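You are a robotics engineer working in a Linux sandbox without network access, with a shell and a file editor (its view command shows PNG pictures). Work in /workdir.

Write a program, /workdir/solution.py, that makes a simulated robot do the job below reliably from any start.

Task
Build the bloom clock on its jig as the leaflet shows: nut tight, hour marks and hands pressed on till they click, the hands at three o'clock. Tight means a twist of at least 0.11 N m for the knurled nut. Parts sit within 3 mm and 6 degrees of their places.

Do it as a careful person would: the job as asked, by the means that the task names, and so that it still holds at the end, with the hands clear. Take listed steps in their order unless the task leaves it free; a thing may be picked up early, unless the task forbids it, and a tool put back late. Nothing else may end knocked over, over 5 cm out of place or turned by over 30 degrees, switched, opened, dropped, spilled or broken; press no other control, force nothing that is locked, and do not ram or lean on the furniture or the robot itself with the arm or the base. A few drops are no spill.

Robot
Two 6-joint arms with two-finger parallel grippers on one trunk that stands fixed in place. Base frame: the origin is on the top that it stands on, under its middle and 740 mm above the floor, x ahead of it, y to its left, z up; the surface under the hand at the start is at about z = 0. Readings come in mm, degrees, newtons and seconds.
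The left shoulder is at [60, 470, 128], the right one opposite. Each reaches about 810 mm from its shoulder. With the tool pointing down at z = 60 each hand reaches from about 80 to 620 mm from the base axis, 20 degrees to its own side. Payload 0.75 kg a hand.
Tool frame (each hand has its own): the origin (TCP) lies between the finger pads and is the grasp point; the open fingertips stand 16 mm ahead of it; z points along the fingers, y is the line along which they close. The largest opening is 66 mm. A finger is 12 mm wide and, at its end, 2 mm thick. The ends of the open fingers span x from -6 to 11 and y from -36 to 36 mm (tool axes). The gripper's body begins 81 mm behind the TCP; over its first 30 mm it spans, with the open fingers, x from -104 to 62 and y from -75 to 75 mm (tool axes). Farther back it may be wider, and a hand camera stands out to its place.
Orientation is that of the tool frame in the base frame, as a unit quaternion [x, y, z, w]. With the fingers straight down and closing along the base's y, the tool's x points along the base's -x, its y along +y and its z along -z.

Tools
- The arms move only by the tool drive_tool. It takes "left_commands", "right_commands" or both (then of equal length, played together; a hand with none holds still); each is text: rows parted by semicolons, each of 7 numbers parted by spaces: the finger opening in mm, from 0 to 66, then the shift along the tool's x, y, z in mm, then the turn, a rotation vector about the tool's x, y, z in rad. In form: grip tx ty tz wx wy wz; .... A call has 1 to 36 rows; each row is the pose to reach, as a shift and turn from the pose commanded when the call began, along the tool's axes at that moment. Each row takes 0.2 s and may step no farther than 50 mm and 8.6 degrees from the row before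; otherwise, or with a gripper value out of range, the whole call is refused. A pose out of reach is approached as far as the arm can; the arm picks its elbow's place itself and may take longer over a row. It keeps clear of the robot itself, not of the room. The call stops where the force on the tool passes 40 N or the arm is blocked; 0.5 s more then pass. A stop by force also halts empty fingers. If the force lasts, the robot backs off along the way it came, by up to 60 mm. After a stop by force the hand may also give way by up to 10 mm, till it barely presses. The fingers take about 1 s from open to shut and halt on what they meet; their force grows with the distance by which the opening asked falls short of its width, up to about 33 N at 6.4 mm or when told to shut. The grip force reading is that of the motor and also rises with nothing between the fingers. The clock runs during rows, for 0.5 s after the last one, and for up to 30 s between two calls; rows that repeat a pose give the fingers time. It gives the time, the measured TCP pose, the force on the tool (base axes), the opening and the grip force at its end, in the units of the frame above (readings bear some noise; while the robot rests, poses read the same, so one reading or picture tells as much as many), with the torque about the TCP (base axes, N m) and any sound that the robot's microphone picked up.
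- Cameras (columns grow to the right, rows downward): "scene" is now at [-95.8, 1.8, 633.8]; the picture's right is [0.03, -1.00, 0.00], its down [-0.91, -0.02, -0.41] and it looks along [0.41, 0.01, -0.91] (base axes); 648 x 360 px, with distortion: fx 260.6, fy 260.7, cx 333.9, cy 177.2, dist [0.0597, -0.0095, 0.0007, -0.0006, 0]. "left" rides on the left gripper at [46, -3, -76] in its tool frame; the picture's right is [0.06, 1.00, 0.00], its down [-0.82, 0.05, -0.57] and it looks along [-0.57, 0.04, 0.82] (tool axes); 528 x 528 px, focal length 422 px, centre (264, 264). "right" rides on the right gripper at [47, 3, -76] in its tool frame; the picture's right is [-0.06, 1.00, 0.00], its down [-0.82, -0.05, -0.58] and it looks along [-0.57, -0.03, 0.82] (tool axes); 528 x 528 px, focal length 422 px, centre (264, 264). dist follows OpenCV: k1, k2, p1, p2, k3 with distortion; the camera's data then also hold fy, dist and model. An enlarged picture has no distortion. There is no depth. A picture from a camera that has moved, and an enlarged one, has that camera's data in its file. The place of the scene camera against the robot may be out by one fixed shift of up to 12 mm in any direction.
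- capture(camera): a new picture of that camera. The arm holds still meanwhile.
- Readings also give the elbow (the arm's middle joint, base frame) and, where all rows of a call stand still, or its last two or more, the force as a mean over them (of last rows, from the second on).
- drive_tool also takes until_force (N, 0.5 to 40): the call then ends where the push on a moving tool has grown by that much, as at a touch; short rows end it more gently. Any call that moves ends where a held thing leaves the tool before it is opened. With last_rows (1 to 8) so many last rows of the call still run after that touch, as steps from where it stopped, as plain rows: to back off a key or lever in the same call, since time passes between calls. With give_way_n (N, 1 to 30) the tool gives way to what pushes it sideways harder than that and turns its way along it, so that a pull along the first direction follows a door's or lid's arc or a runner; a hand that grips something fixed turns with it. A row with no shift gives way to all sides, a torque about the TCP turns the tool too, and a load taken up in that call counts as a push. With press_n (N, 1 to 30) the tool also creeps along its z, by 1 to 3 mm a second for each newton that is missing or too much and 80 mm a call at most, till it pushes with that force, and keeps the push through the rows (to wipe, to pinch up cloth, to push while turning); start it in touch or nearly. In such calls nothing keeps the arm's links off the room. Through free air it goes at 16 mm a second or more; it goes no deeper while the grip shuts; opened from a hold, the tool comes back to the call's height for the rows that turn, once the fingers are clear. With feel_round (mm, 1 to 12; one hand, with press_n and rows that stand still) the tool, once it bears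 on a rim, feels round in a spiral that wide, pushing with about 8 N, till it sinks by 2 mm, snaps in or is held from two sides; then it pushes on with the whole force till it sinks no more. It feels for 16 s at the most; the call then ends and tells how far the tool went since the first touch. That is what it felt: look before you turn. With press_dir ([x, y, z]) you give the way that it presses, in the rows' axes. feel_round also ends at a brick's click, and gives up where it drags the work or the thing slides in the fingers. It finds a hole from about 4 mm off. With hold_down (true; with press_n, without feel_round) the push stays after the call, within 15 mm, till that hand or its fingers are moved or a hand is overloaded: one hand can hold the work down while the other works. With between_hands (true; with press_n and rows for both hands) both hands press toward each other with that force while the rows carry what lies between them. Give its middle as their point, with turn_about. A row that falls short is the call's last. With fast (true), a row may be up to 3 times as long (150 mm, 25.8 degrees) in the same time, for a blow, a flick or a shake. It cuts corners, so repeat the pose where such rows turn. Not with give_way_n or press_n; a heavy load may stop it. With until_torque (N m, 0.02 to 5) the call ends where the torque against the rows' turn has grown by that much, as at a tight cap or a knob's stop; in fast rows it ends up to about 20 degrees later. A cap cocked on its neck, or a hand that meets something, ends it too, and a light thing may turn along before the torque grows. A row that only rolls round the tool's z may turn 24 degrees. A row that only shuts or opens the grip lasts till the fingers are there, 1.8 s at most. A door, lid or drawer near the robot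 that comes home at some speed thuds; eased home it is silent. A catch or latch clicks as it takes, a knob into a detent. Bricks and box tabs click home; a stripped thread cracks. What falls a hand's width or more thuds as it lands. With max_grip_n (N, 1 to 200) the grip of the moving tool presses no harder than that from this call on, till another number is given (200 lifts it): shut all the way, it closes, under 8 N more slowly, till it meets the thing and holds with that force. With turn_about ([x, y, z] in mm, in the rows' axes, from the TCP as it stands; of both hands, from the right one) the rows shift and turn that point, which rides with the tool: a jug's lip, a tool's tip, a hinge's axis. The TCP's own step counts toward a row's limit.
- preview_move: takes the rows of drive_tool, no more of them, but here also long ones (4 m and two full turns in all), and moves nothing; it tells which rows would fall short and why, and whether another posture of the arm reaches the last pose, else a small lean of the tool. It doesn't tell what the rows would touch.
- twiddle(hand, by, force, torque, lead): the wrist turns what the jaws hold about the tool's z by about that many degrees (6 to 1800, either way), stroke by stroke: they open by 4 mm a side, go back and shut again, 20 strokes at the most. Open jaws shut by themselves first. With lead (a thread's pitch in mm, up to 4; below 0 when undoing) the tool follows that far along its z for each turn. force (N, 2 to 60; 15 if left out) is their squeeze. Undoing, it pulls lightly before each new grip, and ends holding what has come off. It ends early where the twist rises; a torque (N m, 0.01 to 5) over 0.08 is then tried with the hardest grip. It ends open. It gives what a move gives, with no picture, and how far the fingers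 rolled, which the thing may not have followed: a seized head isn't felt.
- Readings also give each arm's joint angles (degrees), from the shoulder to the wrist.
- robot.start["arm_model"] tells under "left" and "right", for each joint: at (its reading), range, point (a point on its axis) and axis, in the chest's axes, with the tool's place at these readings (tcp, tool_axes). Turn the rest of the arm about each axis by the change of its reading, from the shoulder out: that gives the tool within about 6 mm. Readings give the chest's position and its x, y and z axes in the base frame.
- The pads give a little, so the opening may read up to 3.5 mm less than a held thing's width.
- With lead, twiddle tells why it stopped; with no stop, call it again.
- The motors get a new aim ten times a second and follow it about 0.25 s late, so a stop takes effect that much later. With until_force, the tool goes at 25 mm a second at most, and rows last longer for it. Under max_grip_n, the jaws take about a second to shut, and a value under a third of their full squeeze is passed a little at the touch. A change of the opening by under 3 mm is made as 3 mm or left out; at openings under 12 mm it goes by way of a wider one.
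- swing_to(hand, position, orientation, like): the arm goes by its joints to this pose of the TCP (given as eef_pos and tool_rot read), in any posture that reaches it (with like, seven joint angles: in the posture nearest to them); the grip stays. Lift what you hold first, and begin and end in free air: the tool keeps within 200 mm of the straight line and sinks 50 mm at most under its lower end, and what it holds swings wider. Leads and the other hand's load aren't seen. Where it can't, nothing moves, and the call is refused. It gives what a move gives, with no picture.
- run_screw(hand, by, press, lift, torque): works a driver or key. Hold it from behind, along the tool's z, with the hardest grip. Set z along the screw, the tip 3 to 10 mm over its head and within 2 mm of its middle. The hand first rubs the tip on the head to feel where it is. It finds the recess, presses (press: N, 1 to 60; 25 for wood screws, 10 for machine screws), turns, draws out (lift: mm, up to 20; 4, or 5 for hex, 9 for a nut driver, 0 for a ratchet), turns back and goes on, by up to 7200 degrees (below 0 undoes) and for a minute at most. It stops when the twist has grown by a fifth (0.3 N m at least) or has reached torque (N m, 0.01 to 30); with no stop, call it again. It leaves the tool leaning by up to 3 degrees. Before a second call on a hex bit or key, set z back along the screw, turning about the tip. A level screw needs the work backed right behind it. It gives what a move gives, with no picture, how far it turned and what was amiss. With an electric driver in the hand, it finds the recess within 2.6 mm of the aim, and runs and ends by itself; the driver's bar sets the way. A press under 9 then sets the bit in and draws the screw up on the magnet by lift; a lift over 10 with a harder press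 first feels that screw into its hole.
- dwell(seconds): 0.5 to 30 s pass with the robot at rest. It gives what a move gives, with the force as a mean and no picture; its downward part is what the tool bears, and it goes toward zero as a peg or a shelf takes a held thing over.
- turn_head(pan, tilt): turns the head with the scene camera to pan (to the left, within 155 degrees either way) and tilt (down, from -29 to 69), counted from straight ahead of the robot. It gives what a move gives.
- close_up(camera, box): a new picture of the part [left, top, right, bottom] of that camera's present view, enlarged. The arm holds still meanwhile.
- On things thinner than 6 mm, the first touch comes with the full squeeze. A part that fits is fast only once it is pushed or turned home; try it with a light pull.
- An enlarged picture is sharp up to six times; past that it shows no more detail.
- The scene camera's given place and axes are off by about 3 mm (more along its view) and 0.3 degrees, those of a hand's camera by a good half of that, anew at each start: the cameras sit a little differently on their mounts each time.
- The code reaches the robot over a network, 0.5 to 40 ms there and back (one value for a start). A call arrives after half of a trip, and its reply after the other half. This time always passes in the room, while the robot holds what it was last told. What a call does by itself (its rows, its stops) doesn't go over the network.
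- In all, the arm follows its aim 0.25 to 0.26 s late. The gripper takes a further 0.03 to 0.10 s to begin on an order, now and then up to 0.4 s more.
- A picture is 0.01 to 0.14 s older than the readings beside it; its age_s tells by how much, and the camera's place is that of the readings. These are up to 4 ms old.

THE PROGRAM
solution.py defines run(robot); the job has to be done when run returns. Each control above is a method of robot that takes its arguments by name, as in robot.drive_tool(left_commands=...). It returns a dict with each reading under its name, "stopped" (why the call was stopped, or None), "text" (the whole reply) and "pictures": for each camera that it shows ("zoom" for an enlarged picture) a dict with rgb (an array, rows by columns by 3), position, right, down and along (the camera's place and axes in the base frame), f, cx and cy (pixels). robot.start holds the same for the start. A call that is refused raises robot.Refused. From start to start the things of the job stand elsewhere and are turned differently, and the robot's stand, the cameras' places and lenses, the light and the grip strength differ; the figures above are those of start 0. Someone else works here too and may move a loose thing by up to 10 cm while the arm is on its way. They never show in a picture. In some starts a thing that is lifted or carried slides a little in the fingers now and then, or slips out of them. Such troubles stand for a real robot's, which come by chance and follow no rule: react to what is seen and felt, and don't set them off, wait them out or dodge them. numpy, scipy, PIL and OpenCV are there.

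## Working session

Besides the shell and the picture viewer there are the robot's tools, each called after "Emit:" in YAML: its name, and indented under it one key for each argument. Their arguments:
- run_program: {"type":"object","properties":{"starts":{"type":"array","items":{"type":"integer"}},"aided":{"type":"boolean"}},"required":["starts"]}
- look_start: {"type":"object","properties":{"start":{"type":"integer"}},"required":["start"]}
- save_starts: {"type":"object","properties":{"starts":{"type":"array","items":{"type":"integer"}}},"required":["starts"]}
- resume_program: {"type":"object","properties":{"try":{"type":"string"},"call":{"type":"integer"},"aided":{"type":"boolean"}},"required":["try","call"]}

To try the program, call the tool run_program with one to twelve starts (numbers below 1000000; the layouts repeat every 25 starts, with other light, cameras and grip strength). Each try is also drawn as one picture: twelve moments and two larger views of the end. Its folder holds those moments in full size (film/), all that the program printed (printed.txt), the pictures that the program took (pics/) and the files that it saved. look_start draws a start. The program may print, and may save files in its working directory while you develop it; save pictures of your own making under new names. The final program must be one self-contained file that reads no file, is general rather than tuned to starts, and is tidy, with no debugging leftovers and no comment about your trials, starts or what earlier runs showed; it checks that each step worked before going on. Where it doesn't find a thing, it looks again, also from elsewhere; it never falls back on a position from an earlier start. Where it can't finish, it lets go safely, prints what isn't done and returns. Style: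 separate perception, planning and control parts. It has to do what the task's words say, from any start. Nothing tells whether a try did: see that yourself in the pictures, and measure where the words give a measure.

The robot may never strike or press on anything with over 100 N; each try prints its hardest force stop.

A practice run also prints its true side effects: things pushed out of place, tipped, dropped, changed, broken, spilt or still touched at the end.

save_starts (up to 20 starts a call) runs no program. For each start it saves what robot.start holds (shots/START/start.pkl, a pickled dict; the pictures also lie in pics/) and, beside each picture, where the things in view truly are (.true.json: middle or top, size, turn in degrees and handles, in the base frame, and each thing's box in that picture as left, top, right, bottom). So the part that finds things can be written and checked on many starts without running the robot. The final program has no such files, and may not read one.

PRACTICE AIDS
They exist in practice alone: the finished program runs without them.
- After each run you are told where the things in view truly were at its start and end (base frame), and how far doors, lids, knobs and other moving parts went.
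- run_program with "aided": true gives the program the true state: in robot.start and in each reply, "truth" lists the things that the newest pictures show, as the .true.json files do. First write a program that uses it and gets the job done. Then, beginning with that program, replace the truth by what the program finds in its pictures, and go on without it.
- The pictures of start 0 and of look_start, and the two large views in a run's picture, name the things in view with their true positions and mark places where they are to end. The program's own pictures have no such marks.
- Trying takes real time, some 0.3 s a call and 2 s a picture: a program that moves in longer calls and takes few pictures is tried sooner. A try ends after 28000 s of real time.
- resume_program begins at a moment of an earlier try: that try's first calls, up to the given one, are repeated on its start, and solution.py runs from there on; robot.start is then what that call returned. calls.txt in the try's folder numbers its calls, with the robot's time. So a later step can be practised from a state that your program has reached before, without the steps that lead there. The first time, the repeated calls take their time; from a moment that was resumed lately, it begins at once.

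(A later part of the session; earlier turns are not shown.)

View /workdir/tmp/a.png

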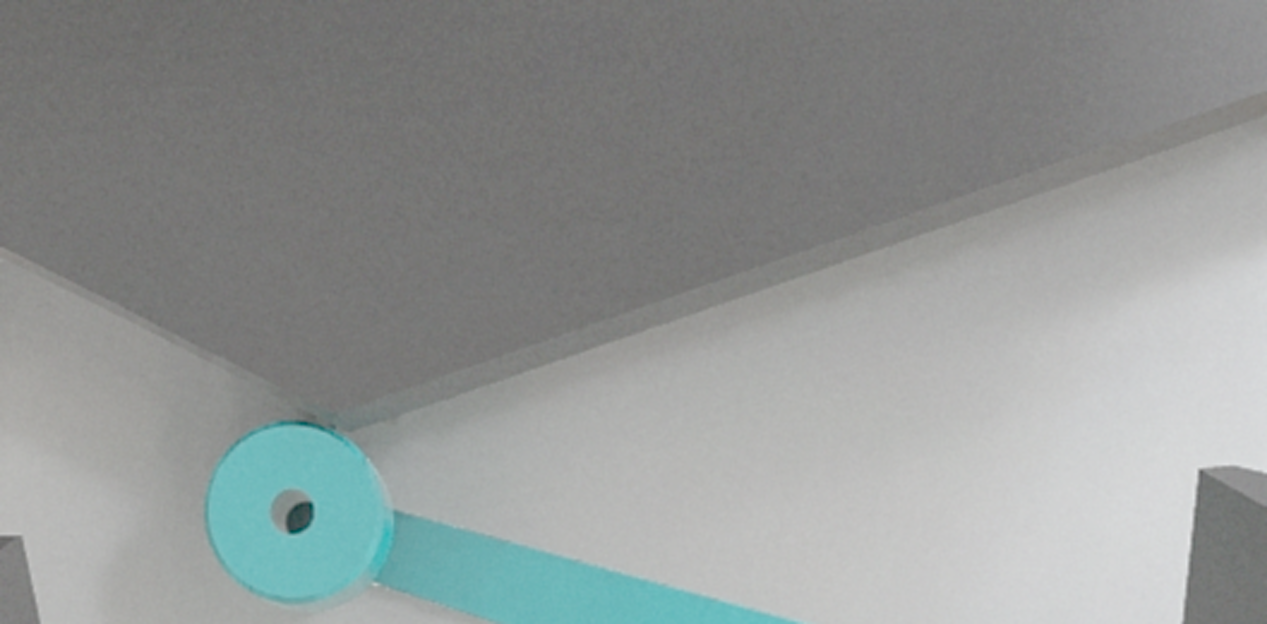

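```bash
cd /workdir; ls; ls src; cat final.sh build.sh; wc -l src/*
```

```text
__pycache__
build.sh
ckpt
exp
final.sh
pics
runs
sheet.py
shots
solution.py
src
start0
sub.py
tmp
tr.sh
why.sh
a_head.py
b_dims.py
c_geometry.py
d_view.py
d_zedges.py
e_face.py
f_survey.py
g_close.py
j_calibration.py
k_bench.py
l_plan.py
l_transfer.py
l_zface.py
m_arm.py
n_cameras.py
p_rig.py
q_hand.py
r_pair.py
s_job.py
t_run.py
#!/bin/bash
# the final file: src without the development lines
cd /workdir
cat src/*.py | grep -v '^ *\(trace(\|LOG\|shares = \[round\|shares.append\|checkpoint(\)' | python3 -c "
import sys,re
s=sys.stdin.read()
s=re.sub(r'\n+(# ={20,}\n# [^\n]+\n# ={20,})',r'\n\n\n\1',s)
sys.stdout.write(s)" > solution.py; python3 -m py_compile solution.py
#!/bin/bash
# build.sh [extra.py]: src/*.py (+ an experiment) -> solution.py
cd /workdir; cat src/*.py $@ > solution.py; python3 -m py_compile solution.py
    16 src/a_head.py
    89 src/b_dims.py
   200 src/c_geometry.py
   196 src/d_view.py
   123 src/d_zedges.py
    99 src/e_face.py
   151 src/f_survey.py
   304 src/g_close.py
    71 src/j_calibration.py
   177 src/k_bench.py
   206 src/l_plan.py
   198 src/l_transfer.py
    44 src/l_zface.py
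   223 src/m_arm.py
    57 src/n_cameras.py
   140 src/p_rig.py
   278 src/q_hand.py
    93 src/r_pair.py
   314 src/s_job.py
    37 src/t_run.py
  3016 total
```

```bash
cd /workdir; cat src/k_bench.py src/m_arm.py
```

```text
# ======================================================================================
# Planning: what stands where, and how near an arm comes to it
# ======================================================================================

class Solid:
    """A convex obstacle: all that lies behind some planes and, given a radius, within that of its frame's z."""

    def __init__(self, frame, planes, radius=None, margin=0.0):
        self.back, self.planes, self.radius, self.margin = inverse(frame), np.array(planes, float), radius, margin

    @classmethod
    def box(cls, frame, low, high, margin=0.0):
        return cls(frame, np.c_[np.r_[-np.eye(3), np.eye(3)], np.r_[np.negative(low), high]], None, margin)

    @classmethod
    def drum(cls, frame, radius, bottom, top, margin=0.0):
        return cls(frame, [[0, 0, -1, -bottom], [0, 0, 1, top]], radius, margin)

    def distance(self, points):
        local = apply(self.back, points)
        beyond = local @ self.planes[:, :3].T - self.planes[:, 3]
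        if self.radius is not None:
            beyond = np.c_[beyond, np.hypot(local[:, 0], local[:, 1]) - self.radius]
        return np.sqrt((np.maximum(beyond, 0) ** 2).sum(1)) + np.minimum(beyond.max(1), 0) - self.margin


def part_solids(part, margin=0.0):
    solids = [Solid.drum(part.frame, max(radius for radius, _ in piece), piece[0][1], piece[-1][1], margin)
              for piece in PIECES[part.kind]]
    if part.kind == "movement":
        solids.append(Solid.box(part.frame, *CASE_BOX, margin))
    if part.kind in BLADE_LENGTH:
        solids.append(Solid.box(part.frame, (0, -5, 0), (BLADE_LENGTH[part.kind], 5, 1.5), margin))
    return solids


def box_skin(low, high, step):
    """Points on the surface of a box."""
    lines = [np.linspace(a, b, int((b - a) / step) + 2) for a, b in zip(low, high)]
    points = np.array(list(product(*lines)))
    return points[np.any((points == low) | (points == high), axis=1)]


@lru_cache(maxsize=None)
def hand_balls(opening):
    """Balls (x, y, z, radius) that stand for a hand; the radii also allow for errors in its turn."""
    balls = [np.c_[skin, np.full(len(skin), 5.0)] for skin in (box_skin(*box, 15) for box in HAND_BOXES)]
    for height in (0, 3, 6, 10, 15, 21, 28, 36, 44, 52, 61, 70, 80, 92):
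        least, most, inner, outer = (np.interp(height, FINGER[:, 0], column) for column in FINGER.T[1:])
        section = np.unique(box_skin((least, inner, 0), (most, outer, 0), 5 + height / 8), axis=0)
        for side in (-1, 1):
            balls.append(np.c_[section[:, 0], side * (section[:, 1] + opening / 2),
                               np.tile([FINGERTIP_Z - height, 0.05 * height], (len(section), 1))])
    return np.concatenate(balls)


def part_balls(part):
    """Balls that stand for a part that is carried."""
    points = [circle(radius, height, 8) for piece in PIECES[part.kind] for radius, height in piece]
    if part.kind == "movement":
        points.append(box_skin(*CASE_BOX, 9))
    if part.kind in BLADE_LENGTH:
        points.append(box_skin((0, -4, 0), (BLADE_LENGTH[part.kind], 4, 1), 6))
    points = apply(part.frame, np.concatenate(points))
    return np.c_[points, np.zeros(len(points))]


class Bench:
    """What is known of the table and the things on it."""

    def __init__(self):
        self.leaflet = self.jig = self.board = self.face = self.face_rest = None
        self.loose = []
        self.examined = []
        self.fitted = []

    def replace(self, old, new):
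        """Puts a closer measure of a loose part, or nothing, in the place of an older one."""
        self.loose = [part for part in self.loose if part is not old and (new is None or not same_part(part, new))]
        if new is not None:
            self.loose.append(new)
            self.examined.append(new)

    def note_face(self, face):
        """Where the face is seen on its stand, that tells the stand's place too."""
        self.face = face
        if abs(face[2, 3] - FACE_THICKNESS - FACE_REST_TOP) < 6:
            self.face_rest = pose(face[:3, 3] * [1, 1, 0])

    def is_examined(self, part):
        return any(part is other for other in self.examined)

    def lacks(self, kind):
        """Whether the clock still lacks a part of this kind, of whatever size."""
        return sum(family(part.kind) == family(kind) for part in self.fitted) < KIT[family(kind)]

    def is_fitted(self, part):
        return any(part.kind == other.kind and np.linalg.norm(middle_of(part) - middle_of(other)) < 6 for other in self.fitted)

    def on_board(self, point, inset=0.0):
        return self.board is not None and np.all(np.abs(apply(inverse(self.board), point)[:2]) < np.subtract(BOARD_HALF, inset))

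    def on_face(self, point, inset=0.0):
        return self.face is not None and flat_distance(point, self.face[:3, 3]) < FACE_RADIUS - inset

    def on_jig(self, point, inset=0.0):
        return self.jig is not None and flat_distance(point, self.jig[:3, 3]) < JIG_RADIUS - inset

    def on_nest(self, point, inset=0.0):
        return self.jig is not None and np.all(np.abs(apply(inverse(self.jig), point)[:2]) < NEST_OUTER - inset)

    def foot_under(self, view, pixel, rise):
        """The foot of a thing of which a pixel shows a point this high, on the first top that can bear it."""
        tops = [(NEST_FLOOR + CASE_TOP * bool(self.fitted), self.on_nest), (BOARD_TOP, self.on_board), (JIG_TOP, self.on_jig)]
        if self.face is not None:
            tops.insert(0, (self.face[2, 3], self.on_face))
        for height, bears in tops:
            if bears(view.on_plane(pixel, height + rise), 3):
                return view.on_plane(pixel, height + rise) - rise * UP
        return view.on_plane(pixel, rise) - rise * UP

    def may_lie_at(self, point):
        """Whether a loose part may lie here, in the open part of this work place."""
        return min(solid.distance(point[None] + 12 * UP)[0] + solid.margin for solid in self.room()) > 0

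    def room(self):
        """The robot's own feet, the bounds of the work place and the leaflet."""
        solids = [Solid.drum(pose(), 45, 0, 700, 10)]
        solids += [Solid.drum(pose(shoulder * [1, 1, 0]), radius, 0, top, 5) for shoulder in SHOULDER.values()
                   for radius, top in ((103, 20), (80, 165))]
        if self.jig is not None:
            solids += [Solid(self.jig, [[0, 1, 0, WALL_Y]], margin=10),
                       Solid(self.jig, [[0, -1, 0, -NEIGHBOUR_Y], [0, 0, 1, 25]], margin=5),
                       Solid(self.jig @ pose(NEIGHBOUR_LEAFLET), [[*rot_y(25) @ [-1, 0, 0], 0], [0, -1, 0, 0]], margin=5)]
        if self.leaflet is not None:
            solids.append(Solid(self.leaflet, [[*rot_y(LEAFLET_LEAN) @ [-1, 0, 0], 0], [0, 0, 1, LEAFLET_HEIGHT],
                                               [0, 1, 0, LEAFLET_HALF_WIDTH + 8], [0, -1, 0, LEAFLET_HALF_WIDTH + 8]], margin=5))
        return solids

    def solids(self, without=(), face=True):
        """All obstacles but some parts."""
        return self.things(without, face) + [Solid(pose(), [[0, 0, 1, 0]])]

    def things(self, without=(), face=True):
        """The same but for the table."""
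        solids = self.room()
        if self.jig is not None:
            solids += [Solid.drum(self.jig, JIG_RADIUS, 0, JIG_TOP),
                       Solid.box(self.jig, (-NEST_OUTER, -NEST_OUTER, 0), (NEST_OUTER, NEST_OUTER, NEST_TOP))]
            solids += [Solid.drum(self.jig @ pose(place), POST_RADIUS, 0, POST_TOP) for place in circle(POST_CIRCLE, 0, 6)]
        if self.board is not None:
            solids += [Solid.box(self.board, (-BOARD_HALF[0], -BOARD_HALF[1], 0), (*BOARD_HALF, BOARD_TOP)),
                       Solid.drum(self.board @ pose(BOARD_POST), 6, 0, WASHER_REST)]
        if self.face_rest is not None:
            solids.append(Solid.drum(self.face_rest, FACE_REST_RADIUS, 0, FACE_REST_TOP))
        if self.face is not None and face:
            solids.append(Solid.drum(self.face, FACE_RADIUS, -FACE_THICKNESS, 0))
        for parts, margin in ((self.loose, 1.5), (self.fitted, 0.0)):
            solids += [solid for part in parts if not any(part is other for other in without) for solid in part_solids(part, margin)]
        return solids


def clearance(solids, base, joints, opening, held=None, enough=30.0):
    """How near an arm comes to obstacles, counted up to what is enough; `held` is a part in its tool frame."""
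    elbow, wrist, tool = arm_chain(base, joints)
    balls = hand_balls(round(opening))
    if held is not None:
        balls = np.concatenate([balls, part_balls(held)])
    points = np.concatenate([apply(tool, balls[:, :3]), np.linspace(elbow, wrist, 8)])
    radii = np.r_[balls[:, 3], np.full(8, LINK_RADIUS)]
    # Only what comes near a few large balls round the hand has to be looked at closely.
    coarse = np.concatenate([apply(tool, [[0, 0, 0], [-15, 0, -110]]), np.linspace(elbow, wrist, 4)])
    sizes = np.array([100, 130, 90, 90, 90, 90])
    return min([enough] + [(solid.distance(points) - radii).min() for solid in solids
                           if (solid.distance(coarse) - sizes).min() < enough])


# ======================================================================================
# Control: one arm
# ======================================================================================

class Link:
    """Passes calls on to the robot, and counts the clicks that it hears; the pop of a part that comes out undoes one."""

    def __init__(self, robot):
        self.robot, self.start, self.clicks = robot, robot.start, 0

    def call(self, name, **arguments):
        try:
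            reply = getattr(self.robot, name)(**arguments)
        except self.robot.Refused as refusal:
            raise Trouble(f"the robot refused a call: {refusal}") from None
        sounds = " ".join(line for line in reply["text"].splitlines() if "heard" in line)
        self.clicks += sounds.count("snap") + sounds.count("click") - sounds.count("pop")
        return reply


class Arm:
    """Drives one arm in true coordinates, allowing for its joints' offsets, sag, friction and softness."""

    STIFFNESS = np.array([2.9, 4.6, 6.0, 0.95, 2.15, 0.25])  # N m for each degree that a joint trails its aim
    SAG = np.array([0, 1.67, 0.81, 4.25, 1.17, 0])  # degrees for each metre of lever
    FRICTION = np.array([0.13, 0.41, 0.39, 0.15, 0.21, 0.14])  # degrees that a moving joint trails by
    LOAD_FRICTION = np.array([0, 0.84, 0, 0, 0, 0])  # and so many more for each metre of lever

    def __init__(self, link, side):
        self.link, self.side = link, side
        self.stated_base = self.base = pose(SHOULDER[side])
        self.offsets = np.zeros(6)
        self.take(link.start)
        self.aim = self.read.copy()
        self.grip = WIDE_OPEN
        self.sticking = np.zeros((2, 6))  # degrees by which each joint has turned out to stick beyond that, either way

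    def take(self, reply):
        self.reply = reply
        self.stated = pose(reply[self.side + "_eef_pos"], Rotation.from_quat(reply[self.side + "_tool_rot"]).as_matrix())
        self.read = joints_for(self.stated_base, self.stated)
        self.opening = reply[self.side + "_opening"]

    @property
    def joints(self):
        return self.read + self.offsets

    @property
    def tool(self):
        return tool_pose(self.base, self.joints)

    def aim_for(self, joints, sense=0):
        """The aim that holds true joint angles, or that just brings each joint there in a sense (-1, 0 or 1)."""
        lever = levers(self.base, joints)
        return joints - self.offsets - self.SAG * lever + sense * (self.FRICTION + self.LOAD_FRICTION * np.abs(lever))

    def bias_for(self, joints, point, force):
        """What has to be added to the aim, in a posture, for a point of the tool frame to push with a force."""
        return joint_torques(self.base, joints, apply(tool_pose(self.base, joints), point), force) / self.STIFFNESS

    def rates(self, point):
        """How a point that rides with the hand moves for a degree of each joint, one row for each."""
        points, axes = joint_axes(self.base, self.joints)
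        return np.radians(np.cross(axes, point - points))

    def rows(self, aims):
        back, rows = inverse(tool_pose(self.stated_base, self.aim)), []
        for aim in aims:
            step = back @ tool_pose(self.stated_base, aim)
            rows.append(" ".join(f"{value:.6f}" for value in (self.grip, *step[:3, 3], *np.radians(turn_vector(step[:3, :3])))))
        return "; ".join(rows)

    def reaches(self, tool):
        """Whether the robot lets the hand come to a pose, with a little to spare; it may not, near the arm's own base."""
        if flat_distance(tool[:3, 3], self.base[:3, 3]) > 260:
            return True
        joints = joints_for(self.base, shifted(tool, 3 * unit((self.base - tool)[:3, 3] * [1, 1, 0]) - 2 * UP))
        aims = [*np.linspace(self.aim, self.aim_for(raised(self.base, joints, 200)), 6), self.aim_for(joints)]
        return f" {len(aims)} (row" not in self.link.call("preview_move", **{self.side + "_commands": self.rows(aims)})["text"]

    def drive(self, aims, **options):
        drive_together({self: aims}, **options)

    def rest(self):
        """Makes the place where the arm is its aim, whatever it was told before."""
        self.aim = self.aim_for(self.joints)
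        goal = tool_pose(self.stated_base, self.aim)
        self.take(self.link.call("swing_to", hand=self.side, position=goal[:3, 3].tolist(),
                                 orientation=Rotation.from_matrix(goal[:3, :3]).as_quat().tolist(),
                                 like=np.insert(self.aim * JOINT_SENSE[self.side], 2, 0).tolist()))

    def aims_through(self, postures, start=None):
        """Aims that bring the arm through postures, one for each row, and leave it at ease in the last."""
        steps = np.diff([self.joints if start is None else start, *postures], axis=0)
        aims = [self.aim_for(joints, np.clip(step / 0.01, -1, 1)) for joints, step in zip(postures, steps)]
        return aims + aims[-1:] + [self.aim_for(postures[-1])]

    def follow(self, way, stride=42.0):
        """Goes by its joints through some postures, starting and stopping gently at each."""
        postures = []
        for start, end in zip([self.joints, *way], way):
            length, turn = leg_size(self.base, start, end)
            postures += [start + share * (end - start) for share in gentle_shares(max(length / stride, turn / 7.0))]
        self.drive(self.aims_through(postures))

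    def slide(self, goal, stride=8.0):
        """Takes the tool straight to a pose."""
        self.drive(self.aims_through(plan_slide(self.base, self.tool, goal, stride)))

    def jog(self, change, point):
        """Turns some joints by a little and keeps the others still; learns from where a point of the tool frame gets to."""
        before, sense = apply(self.tool, point), np.sign(change)
        goal, turned = self.joints + change, np.flatnonzero(change)
        entries = (sense[turned] > 0).astype(int), turned
        urge = np.zeros(6)
        urge[turned] = sense[turned] * self.sticking[entries]
        self.drive([self.aim_for(goal, sense) + urge] * 2 + [self.aim_for(goal) + urge / 2])
        rates = self.rates(before)[turned]
        lacking = change[turned] - np.linalg.lstsq(rates.T, apply(self.tool, point) - before, rcond=None)[0]
        self.sticking[entries] = np.clip(self.sticking[entries] + 0.6 * sense[turned] * lacking, -0.1, 0.35)

    def settle(self, point, target, within, short, way=None):
        """Brings a point of the tool frame onto a line through a target, and between two distances short of it.

        Unless another way is given, the line is that along which the shoulder alone moves the point.
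        """
        middle, slack = np.mean(short), np.ptp(short) / 2
        for attempt in range(18):
            here = apply(self.tool, point)
            rates = self.rates(here)
            line = unit(rates[1] if way is None else way)
            along = (target - here) @ line - middle
            aside = target - here - (along + middle) * line
            ease = 1 + max(0, attempt - 5) / 10
            along *= abs(along) > slack * ease
            if np.linalg.norm(aside) < within * ease and not along:
                return
            if attempt == 8:
                self.rest()
                continue
            change = np.array([0, along / (rates[1] @ line), 0, 0, 0, 0])
            rates -= np.outer(rates @ line, line)
            self.jog(change + fewest_joints(rates, aside - change @ rates, 0.7 * within), point)
        raise Trouble("an arm does not come to rest where it should")

    def sink(self, depth):
        """Lowers the hand by the shoulder alone; it bears on what it meets with about 1 N for each mm that is left."""
        aims = [self.bearing_down(share * depth) for share in gentle_shares(depth / 3)]
        self.drive(aims + aims[-1:])

    def shake(self, radius):
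        """Takes the hand twice round a small level circle while it bears down lightly."""
        fine = np.array([1, 0, 0, 1, 1, 0])
        turns = circle(radius, 0, 8)[:, :2] @ np.linalg.pinv(self.rates(self.tool[:3, 3])[:, :2] * fine[:, None])
        urge = self.FRICTION * np.clip((turns - np.roll(turns, 1, 0)) / 0.01, -1, 1)
        self.drive(list(self.bearing_down(1.5) + turns + urge) * 2 + [self.bearing_down(1.5)])

    def bearing_down(self, depth):
        """The aim at which the hand follows by so many mm if what it bears on gives way."""
        shoulder = np.eye(6)[1]
        return self.aim_for(self.joints - depth / self.rates(self.tool[:3, 3])[1, 2] * shoulder, shoulder)

    def relax(self):
        self.drive([self.aim_for(self.joints)])

    def push(self, point, force, depth):
        """Pushes down with a point of the tool frame, ever harder up to a force, and eases off."""
        base, bias = self.bearing_down(depth), self.bias_for(self.joints, point, -force * UP)
        self.drive([base + share * bias for share in (0.2, 0.4, 0.6, 0.8, 1, 1, 1, 0.5, 0)])
        trace("push", None, None, force=force, F=self.reply[self.side + "_wrist_force"], p=apply(self.tool, point))

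    def roll_to(self, angle, **options):
        """Rolls the hand about its own axis, to an angle of the last joint."""
        count = int(abs(angle - self.aim[5]) / (12 if options else 22)) + 1
        self.drive([np.r_[self.aim[:5], value] for value in np.linspace(self.aim[5], angle, count + 1)[1:]], **options)

    def twist(self, torque):
        """Rolls on by small steps till the hand twists this hard; gives the hardest twist that it felt."""
        felt = 0.0
        for _ in range(40):
            self.drive([self.aim + max(torque - felt, 0.08) / self.STIFFNESS[5] * np.eye(6)[5]] * 3)
            felt = max(felt, -np.dot(self.reply[self.side + "_ft_torque"], self.tool[:3, 2]))
            trace("twist", None, None, q=self.joints[5], tq=self.reply[self.side + "_ft_torque"])
            if felt >= torque:
                break
        return felt

    def set_grip(self, opening, squeeze=200):
        self.grip = opening
        self.drive([self.aim] * 2, max_grip_n=squeeze)


def short_steps(aims):
    """The same aims for each arm, with more between them wherever a row would be too long."""
    lines = {arm: np.array([arm.aim, *rows]) for arm, rows in aims.items()}
    sizes = []
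    for arm, line in lines.items():
        tools = [tool_pose(arm.stated_base, aim) for aim in line]
        steps = [inverse(before) @ after for before, after in zip(tools, tools[1:])]
        turns = np.where(np.abs(np.diff(line[:, :5], axis=0)).max(1) < 1e-9, 23.0, 8.2)
        sizes.append([max(np.linalg.norm(step[:3, 3]) / 48, turn_size(step) / most) for step, most in zip(steps, turns)])
    counts = np.max(sizes, 0).astype(int) + 1
    return {arm: [aim for before, after, count in zip(line, line[1:], counts) for aim in np.linspace(before, after, count + 1)[1:]]
            for arm, line in lines.items()}


def drive_together(aims, **options):
    """Sends joint aims, one for each row, to one arm or to both."""
    aims = short_steps(aims)
    link, count = next((arm.link, len(rows)) for arm, rows in aims.items())
    for first in range(0, count, 36):
        parts = {arm: rows[first:first + 36] for arm, rows in aims.items()}
        reply = link.call("drive_tool", **{arm.side + "_commands": arm.rows(rows) for arm, rows in parts.items()}, **options)
        for arm, rows in parts.items():
            arm.take(reply)
            arm.aim = np.array(rows[-1])
        if reply["stopped"] or "out of reach" in reply["text"]:
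            for arm in aims:
                arm.rest()
        if reply["stopped"]:
            raise Stopped(f"an arm was stopped: {reply['stopped']}")
```

```bash
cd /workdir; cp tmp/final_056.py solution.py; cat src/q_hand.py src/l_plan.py
```

```text
# ======================================================================================
# Control: taking and placing parts with one hand
# ======================================================================================

class Hand:
    """Picks parts up and sets them down, measuring them with its own camera on the way."""

    def __init__(self, rig, side):
        self.rig, self.side, self.arm, self.bench = rig, side, rig.arms[side], rig.bench
        self.held = None

    @property
    def part(self):
        """The held part in the base frame."""
        return Part(self.held.kind, self.arm.tool @ self.held.frame)

    def hold(self, part):
        self.held = squared(Part(part.kind, inverse(self.arm.tool) @ part.frame))

    def height_over(self, seat):
        return self.part.frame[2, 3] - seat[2, 3]

    def travel(self, joints):
        self.rig.make_way(self.arm)
        self.rig.travel(self.arm, joints, self.held)

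    def close_view(self, point, radius):
        view = self.rig.cameras.close(self.side, point, radius)
        for body in bodies_of(self.held.kind) if self.held is not None else ():
            view.cover(apply(self.part.frame, body))
        return view

    def view_of(self, part, spare):
        centre = centre_of(part)
        return self.rig.cameras.close(self.side, centre, np.linalg.norm(corners_of(part) - centre, axis=1).max() + spare)

    def come_to(self, tool, opening):
        """Brings the hand to a pose; tells whether there is a way."""
        self.arm.grip = opening
        try:
            self.travel(posture(self.arm.base, tool))
        except NoWay:
            return False
        return True

    def look_at(self, point, distance, avoid=(), best_pitch=0):
        """Brings the camera to where it sees a point; tells whether there is such a place."""
        looks = (tool for _, tool in plan_looks(self.bench.solids(), self.arm.base, point, distance, 50, avoid, best_pitch))
        return any(self.come_to(tool, 50.0) for tool in islice(filter(self.arm.reaches, looks), 3))

    def examine(self, part):
        """How a loose part lies, as seen from near by; None if it is not made out. What is fitted does not count."""
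        sights, views, found = [], [], None
        while found is None and len(views) < 2 and self.look_at(centre_of(part), 185, sights):
            sights.append(self.arm.tool[:3, :3] @ SIGHT)
            views.append(self.view_of(part, 12))
            for other in self.bench.fitted:
                if other.kind in MARKS and flat_distance(middle_of(other), middle_of(part)) < 60:
                    views[-1].paint_over(corners_of(other), (100, 100, 100), int(views[-1].scale(middle_of(other))))
            found = measure_loose(views, part)
            trace("examine", views[-1], found, part=part)
        return None if found is None or self.bench.is_fitted(found) else found

    def pick(self, part, grasps):
        """Takes a part by the first of some grasps that can be had, and lifts it clear; tells whether there was one."""
        arm = self.arm
        grasps = islice((grasp for _, grasp in grasps if arm.reaches(part.frame @ grasp.tool)), 3)
        grasp = next((grasp for grasp in grasps if self.come_to(backed(part.frame @ grasp.tool, HOVER), grasp.opening)), None)
        if grasp is None:
            return False
        view = self.view_of(part, 6)
        seen = measure_again(view, part)
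        trace("hover", view, seen, part=part, lean=angle_between(arm.tool[:3, 2], -UP), pitch=angle_between(grasp.tool[:3, 2], -UP))
        self.bench.replace(part, None)
        if seen is None:
            raise Trouble(f"the {part.kind} is no longer where it was")
        tool = seen.frame @ grasp.tool
        arm.slide(backed(tool, 3))
        arm.settle(FINGERTIPS, apply(tool, FINGERTIPS), 0.45, (-0.7, 0.7), tool[:3, 2])
        self.hold(seen)
        arm.set_grip(0, GRIPS[part.kind].squeeze)
        trace("gripped", None, None, opening=arm.opening, off=apply(inverse(tool) @ arm.tool, FINGERTIPS) - FINGERTIPS)
        arm.slide(shifted(arm.tool, HOVER * UP))
        return True

    def measure_held(self):
        """Finds out how the part lies between the fingers; tells whether that is about as was thought."""
        part = self.part
        if not -4.5 < self.arm.opening - width_of(self.held) < 2:
            raise Trouble(f"the {part.kind} is not between the fingers")
        view = self.view_of(part, 8)
        seen = measure_in_fingers(view, part, self.arm.tool[:3, 1])
        trace("held", view, seen, part=part)
        if seen is None:
            raise Trouble(f"the {part.kind} has slipped")
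        self.hold(seen)
        change = inverse(part.frame) @ self.part.frame
        return np.linalg.norm(change[:3, 3]) < 2 and turn_size(change) < 4

    def seat_among(self, seats):
        """The best of some seats for the part as it is held, if it can be brought to any."""
        return plan_seating(self.bench.solids(), self.arm.base, self.held, seats, 0.8)[1]

    def hover(self, seats):
        """Carries the part to over the best of some seats, and tells which that is."""
        seat = self.seat_among(seats)
        if seat is None:
            raise Trouble(f"the {self.held.kind} can't be brought to its place as it is held")
        self.travel(posture(self.arm.base, hover_over(seat @ inverse(self.held.frame), GATES[self.held.kind][0][0] + 14)))
        return seat

    def set_down(self, seats):
        """Lays the part on the table."""
        seat = self.hover(seats)
        with suppress(Trouble):
            self.measure_held()
        self.arm.slide(shifted(seat @ inverse(self.held.frame), 4 * UP))
        self.arm.sink(max(self.height_over(seat), 0))
        part = self.let_go()
        self.bench.loose.append(resting(part.kind, middle_of(part), 0, part.frame[:3, :3]))

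    def lower(self, seat):
        """Threads the part into or onto what takes it, and lets it down as far as it goes without force."""
        arm, kind = self.arm, self.held.kind
        # What the camera judges least well is how far away a thing is, so further tries aim beyond and short.
        for beyond in (0.0, 0.6, -0.6):
            goal = shifted(seat, beyond * unit(arm.tool[:3, :3] @ SIGHT * [1, 1, 0]))
            for height, within in GATES[kind]:
                if self.height_over(seat) > height or height == GATES[kind][-1][0]:
                    arm.slide(shifted(goal @ inverse(self.held.frame), (height + 3) * UP))
                    arm.settle(self.held.frame[:3, 3], goal[:3, 3] + height * UP, within, (0.6, 6))
            if self.ease_in(seat):
                return
            arm.slide(shifted(arm.tool, 4 * UP))
            if not self.measure_held():
                break
        raise Trouble(f"the {kind} does not go into its place")

    def ease_in(self, seat):
        """Lets the part down by short steps, and shakes it where it sticks; tells whether it has gone in."""
        kind, shakes = self.held.kind, [0.9, 0.5]
        gate, rest, clicks = GATES[kind][-1][0], LOOSE_HEIGHT[kind], self.rig.link.clicks
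        for _ in range(10):
            before = self.height_over(seat)
            step = before - max(min(before, gate) - 5, rest - 1.5)
            self.arm.sink(step)
            trace("sunk", None, None, off=self.part.frame[:3, 3] - seat[:3, 3])
            if kind in PRESSED and self.rig.link.clicks > clicks:
                return True
            if flat_distance(self.part.frame[:3, 3], seat[:3, 3]) > 2.2:
                return False
            if self.height_over(seat) < rest + 1.3:
                return True
            if self.height_over(seat) > before - step + 2.2:
                if not shakes:
                    break
                self.arm.shake(shakes.pop())
        return kind in PRESSED and self.height_over(seat) < gate - 2.4

    def press_in(self, seat, clicks):
        """Presses the held part down, no harder than it takes to hear one more click than so many.

        A clock hand can't be turned once it has clicked, so it is pressed only while the fingers hold it true.
        """
        kind = self.held.kind
        for force in (10, 15, 20):
            if self.rig.link.clicks > clicks or kind in BLADE_LENGTH and self.height_over(seat) < -1:
                return
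            if kind in BLADE_LENGTH:
                self.measure_held()
                if off_the_hour(self.part, seat) > 2:
                    raise Trouble(f"the {kind} has turned in the fingers")
            self.arm.push(self.held.frame[:3, 3], force, 2.0)

    def tap(self, part, clicks):
        """Presses with the fingertips on the top of a part that is not held."""
        arm, top = self.arm, apply(part.frame, height_of(part.kind) * UP)
        arm.grip = 7.0 if part.kind in BORE else 2.0
        tool = plan_tap(self.bench.solids(self.bench.fitted[-1:]), arm.base, top, arm.grip)
        self.travel(posture(arm.base, shifted(tool, HOVER * UP)))
        arm.slide(shifted(tool, 4 * UP))
        arm.settle(FINGER_CORNER, top, 0.5, (0.6, 8))
        arm.sink(apply(arm.tool, FINGER_CORNER)[2] - top[2] + 1)
        trace("tap", None, None, off=apply(arm.tool, FINGER_CORNER) - top, opening=arm.opening)
        for force in (15, 22, 28):
            if self.rig.link.clicks <= clicks:
                arm.push(FINGER_CORNER, force, 2.0)
        arm.slide(shifted(arm.tool, HOVER * UP))

    def see_seated(self, part):
        """A part that should be in its seat, as it is seen from near by; None if it is not there."""
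        sights, seen = [], None
        while seen is None and len(sights) < 3 and self.look_at(middle_of(part), 170, sights):
            sights.append(self.arm.tool[:3, :3] @ SIGHT)
            view = self.view_of(part, 8)
            seen = measure_seated(view, part)
            trace("seated", view, seen, part=part)
        return seen

    def let_go(self, pressed=False):
        """Opens the fingers and draws back; gives the part as it was left.

        A part that is pressed in is let go while the hand still bears on it, so that it is not pulled out again.
        """
        part, width, self.held = self.part, width_of(self.held), None
        if not pressed:
            self.arm.relax()
        self.arm.set_grip(min(max(self.arm.opening, width) + RELEASE, WIDE_OPEN))
        self.draw_back()
        return part

    def stand_over(self, nut, roll):
        """Brings the open fingers, straight down, to over the nut."""
        arm, point = self.arm, nut.frame[:3, 3]
        joints = posture(arm.base, pose(point + (HOVER + FINGERTIP_Z) * UP, tool_turn(heading(point - arm.base[:3, 3]))))
        arm.grip = GRIPS["nut"].width + RELEASE
        self.travel(joints if joints is None else np.r_[joints[:5], roll])

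    def draw_back(self):
        self.arm.slide(backed(self.arm.tool, HOVER))

    def grip_nut(self, nut, roll):
        """Takes hold of the nut on its thread, with the wrist at a roll; gives the nut as it is seen."""
        arm = self.arm
        arm.roll_to(roll)
        view = self.view_of(nut, 6)
        seen = measure_part(view, [nut], 4, 1.0, held=True)
        trace("nut", view, seen, part=nut)
        if seen is None:
            raise Trouble("the nut is not to be seen on its thread")
        tips = seen.frame[:3, 3] + 3.5 * UP
        if np.linalg.norm(apply(arm.tool, FINGERTIP_Z * UP) - tips) > 5:
            arm.slide(pose(tips + (FINGERTIP_Z + 2) * UP, arm.tool[:3, :3]))
        arm.settle(FINGERTIP_Z * UP, tips, 0.5, (-0.8, 0.8), UP)
        arm.set_grip(0)
        return seen

    def turn_nut(self, nut, seat):
        """Gives the nut one stroke, and the final twist if it comes down on the face; gives it and whether it is tight."""
        arm, tight = self.arm, False
        nut = self.grip_nut(nut, -150)
        begun = arm.joints[5]
        arm.drive([arm.bearing_down(1.5)])
        try:
            arm.roll_to(150, until_torque=0.07)
        except Stopped:
            height = nut.frame[2, 3] - seat[2, 3] - (arm.joints[5] - begun) / 360 * THREAD_PITCH
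            trace("met", None, None, h=height)
            if height < 1.2:
                arm.drive([arm.bearing_down(1.0)])
                tight = arm.twist(NUT_TWIST) > 0.85 * NUT_TWIST
            else:
                arm.roll_to(max(arm.aim[5] - 120, -165))
        return self.release_nut(nut, arm.joints[5] - begun), tight

    def undo_nut(self, nut):
        """Undoes the nut by half a turn, and gives it as it then sits."""
        nut = self.grip_nut(nut, 90)
        self.arm.roll_to(-90)
        return self.release_nut(nut, -180)

    def release_nut(self, nut, turned):
        self.arm.relax()
        self.arm.set_grip(GRIPS["nut"].width + RELEASE)
        return Part("nut", shifted(nut.frame, -turned / 360 * THREAD_PITCH * UP))

    def recover(self):
        """Gets clear after a mishap, and finds out whether anything is still between the fingers."""
        arm = self.arm
        if self.held is None and arm.grip == 0:
            arm.set_grip(min(arm.opening + RELEASE + 3, WIDE_OPEN))
        if arm.tool[2, 3] < 150:
            arm.follow([raised(arm.base, arm.joints, arm.tool[2, 3] + 45)], 10)
        if self.held is not None and arm.opening < 2:
            self.held = None
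            arm.set_grip(30)


# ======================================================================================
# Planning: postures, ways and looks
# ======================================================================================

# About where a hand's camera is in the tool frame, and the way from there to the fingertips.
EYE = np.mean(list(CAMERA_PLACE.values()), 0)
SIGHT = unit(np.array([-43.0, 0.0, 89.0]))


def elbow_room(base, joints):
    """How much farther the back of the elbow may go toward the wall."""
    return apply(base, rot_z(joints[0]) @ rot_y(joints[1]) @ (UPPER_ARM * UP))[1] - ELBOW_LEAST_Y


def posture(base, tool):
    """Joint angles for a tool pose, if they lie within the ranges that are used."""
    joints = joints_for(base, tool)
    usable = joints is not None and np.all((joints > JOINT_LOW) & (joints < JOINT_HIGH)) and elbow_room(base, joints) > 0
    return joints if usable else None


def strain(joints):
    """How awkward a posture is."""
    return max(0, 75 - joints[2]) / 8 + (joints[3] / 60) ** 2 + max(0, 45 - joints[4]) / 12 + (joints[5] / 110) ** 2


def by_cost(options, extra):
    """Of (cost, option) pairs, those that are possible, in the order of their cost once extra(option) is added."""
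    queue = [(cost, index, False, option) for index, (cost, option) in enumerate(options)]
    heapify(queue)
    while queue and queue[0][0] < np.inf:
        cost, index, whole, option = heappop(queue)
        if whole:
            yield cost, option
        else:
            heappush(queue, (cost + extra(option), index, True, option))


def cheapest(options):
    return next(options, (np.inf, None))


def park_posture(base):
    """Where an arm waits, out of the scene camera's way."""
    return posture(base, pose(base[:3, 3] * [1, 0.8, 0] + [240, 0, 300], TOOL_DOWN))


def raised(base, joints, height):
    """A posture lifted till the TCP is at least this high, and drawn in or out as far as that needs."""
    tool = tool_pose(base, joints)
    inward = -rot_z(joints[0])[:, 0]
    for pull in sorted(range(-200, 200, 20), key=abs):
        result = posture(base, shifted(tool, max(0, height - tool[2, 3]) * UP + pull * inward))
        if result is not None:
            return result
    return joints


def leg_size(base, start, end):
    """How far the TCP goes and how far the tool turns between two postures, at the quickest rate on the way."""
    tools = [tool_pose(base, joints) for joints in np.linspace(start, end, 5)]
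    steps = [inverse(before) @ after for before, after in zip(tools, tools[1:])]
    return (4 * max(np.linalg.norm(step[:3, 3]) for step in steps),
            4 * max(turn_size(step) for step in steps))


def gentle_shares(strides):
    """The share of a way that is done after each row, if it is so many full strides long and begins and ends gently."""
    count = int(strides) + 3
    paces = np.minimum(np.minimum(np.arange(count) + 1, count - np.arange(count)), 3)
    return np.cumsum(paces) / paces.sum()


def plan_slide(base, start, goal, stride):
    """Postures, one for each row, that take the tool straight from one pose to another."""
    step = inverse(start) @ goal
    strides = max(np.linalg.norm(step[:3, 3]) / stride, turn_size(step) / 5)
    postures = [joints_for(base, blend(start, goal, share)) for share in gentle_shares(strides)]
    if any(joints is None for joints in postures):
        raise Trouble("a pose is out of reach")
    return postures


def fewest_joints(rates, miss, enough):
    """A change of one or two of the finer joints that makes up for a miss, given how each joint moves the point."""
    best = (np.inf, None)
    for chosen in ([], [0], [4], [3], [0, 4], [3, 4], [0, 3]):
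        change = np.zeros(6)
        if chosen:
            change[chosen] = np.linalg.lstsq(rates[chosen].T, miss, rcond=None)[0]
        left = np.linalg.norm(miss - change @ rates)
        effort = np.abs(change) @ np.linalg.norm(rates, axis=1) / max(np.linalg.norm(miss), 1e-3)
        best = min(best, (100 * max(0, left - enough) + len(chosen) + effort + 0.4 * (3 in chosen), change), key=lambda pair: pair[0])
    return best[1]


def grow_way(free, start, goal, between):
    """A free way, found by growing trees from both its ends toward each other and toward random postures."""
    chance, trees = np.random.default_rng(), [[[start]], [[goal]]]

    def grown(tree, aim):
        branch = min(tree, key=lambda branch: np.linalg.norm(branch[-1] - aim))
        for joints in np.linspace(branch[-1], aim, int(np.linalg.norm(aim - branch[-1]) / 10) + 2)[1:]:
            if not free(branch[-1], joints):
                break
            branch = branch + [joints]
            tree.append(branch)
        return branch

    for turn in range(400):
        aim = chance.dirichlet(np.full(3, 0.3)) @ [start, goal, between] + chance.normal(0, [8, 12, 12, 15, 15, 15])
        one = grown(trees[turn % 2], np.clip(aim, JOINT_LOW, JOINT_HIGH))
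        other = grown(trees[1 - turn % 2], one[-1])
        if np.allclose(one[-1], other[-1]):
            return other + one[::-1] if turn % 2 else one + other[::-1]
    raise NoWay("there is no free way")


def plan_way(solids, base, start, goal, opening, held=None, keep=25.0):
    """Postures between which an arm can go straight, as low as it keeps clear. The ends may lie nearer to things."""
    ends = [(tool_pose(base, joints)[:3, 3], clearance(solids, base, joints, opening, held, keep)) for joints in (start, goal)]
    least_room = min(elbow_room(base, start), 0) - 3

    def free(before, after, growth=0.08):
        length, turn = leg_size(base, before, after)
        for joints in np.linspace(before, after, int(length / 15 + turn / 8) + 2):
            place = tool_pose(base, joints)[:3, 3]
            need = min(keep, *(gap - 1 + growth * np.linalg.norm(place - end) for end, gap in ends))
            if elbow_room(base, joints) < least_room or clearance(solids, base, joints, opening, held, keep) < need:
                return False
        return True

    def drawn_back(joints, distance):
        result = posture(base, backed(tool_pose(base, joints), distance))
        return joints if result is None else result

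    for growth, (first, last) in product((0.15, 0.03), product((0, 45), repeat=2)):
        out, back = drawn_back(start, first), drawn_back(goal, last)
        for middle, height in product(([], [park_posture(base)]), (0, 60, 100, 130, 170, 230, 300)):
            way = [start, out, raised(base, out, height), *middle, raised(base, back, height), back, goal]
            way = way[:1] + [after for before, after in zip(way, way[1:]) if np.abs(after - before).max() > 1e-3]
            if all(free(before, after, growth) for before, after in zip(way, way[1:])):
                return way[1:]
    way, kept = grow_way(free, start, goal, park_posture(base)), [0]
    while kept[-1] < len(way) - 1:
        here = kept[-1]
        kept.append(next((index for index in range(len(way) - 1, here + 1, -1) if free(way[here], way[index])), here + 1))
    return [way[index] for index in kept[1:]]


def looking(target, distance, turn):
    """The tool pose with this turn whose camera has a point in line with the fingertips."""
    return pose(target - turn @ (EYE + distance * SIGHT), turn)


def in_sight(solids, eye, point, radius):
    """Whether a ball round a point can be seen, but for what is right next to it."""
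    span = np.linalg.norm(eye - point)
    steps = np.arange(2 * radius + 6, span, 4.0)
    line = point + steps[:, None] * (eye - point) / span
    return all(np.all(solid.distance(line) > radius * (1 - steps / span)) for solid in solids)


def merged(bench, found, eye):
    """The loose parts, from those found in a new picture and those known before; a tipped nut may not show in one."""
    solids, parts = bench.solids(bench.loose), list(found)
    for old in bench.loose:
        near = [new for new in parts if same_part(new, old)]
        hidden = not in_sight(solids, eye, middle_of(old) + 3 * UP, 0) or not in_sight(solids, eye + [0, 0, -40], middle_of(old), 0)
        if near and bench.is_examined(old) or hidden or old.kind == "nut" and tilt_of(old.frame) > 15:
            parts = [new for new in parts if not any(new is other for other in near)] + [old]
    return parts


def plan_looks(solids, base, target, distance, opening, avoid=(), best_pitch=0):
    """Tool poses, with their costs, from which the hand's camera sees a point, from other sides than those to be avoided."""
    def hindrance(tool):
        free = in_sight(solids, apply(tool, EYE), target, 8) and clearance(solids, base, posture(base, tool), opening) > 15
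        return 0 if free else np.inf

    options = []
    for yaw, pitch in product(range(-165, 181, 15), (0, -15, 15, -30, 30)):
        tool = looking(target, distance, tool_turn(yaw, pitch))
        joints = posture(base, tool)
        if joints is not None and all(angle_between(tool[:3, :3] @ SIGHT, sight) > 20 for sight in avoid):
            options.append((strain(joints) + abs(pitch - best_pitch) / 20, tool))
    return by_cost(options, hindrance)


def plan_face_looks(solids, base, face, count, keep):
    """Postures from which a hand's camera sees the face, as unlike each other as may be; an easy one comes first."""
    options, outward = [], heading(face[:3, 3] - base[:3, 3])
    for distance, bearing, slant, roll in product((230, 330, 450, 600), (-50, -20, 0, 20, 50),
                                                  (10, 30, 45, 57), (-100, -45, 0, 45, 100)):
        turn = tool_turn(outward + bearing + roll)
        turn = swing_onto(turn @ SIGHT, rot_z(outward + bearing) @ rot_y(-slant) @ -UP) @ turn
        joints = posture(base, looking(face[:3, 3], distance, turn))
        if joints is not None and joints[1] > -25 and clearance(solids, base, joints, WIDE_OPEN, None, keep + 1) > keep:
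            options.append((strain(joints) + abs(distance - 330) / 50 + slant / 30, joints))
    chosen = [joints for _, joints in sorted(options, key=lambda option: option[0])[:1]]
    while 0 < len(chosen) < min(count, len(options)):
        chosen.append(max((joints for _, joints in options),
                          key=lambda joints: min(np.linalg.norm((joints - other) * [2, 2, 2, 1, 1.5, 0.6]) for other in chosen)))
    return chosen[:1] + sorted(chosen[1:], key=lambda joints: joints[5])
```

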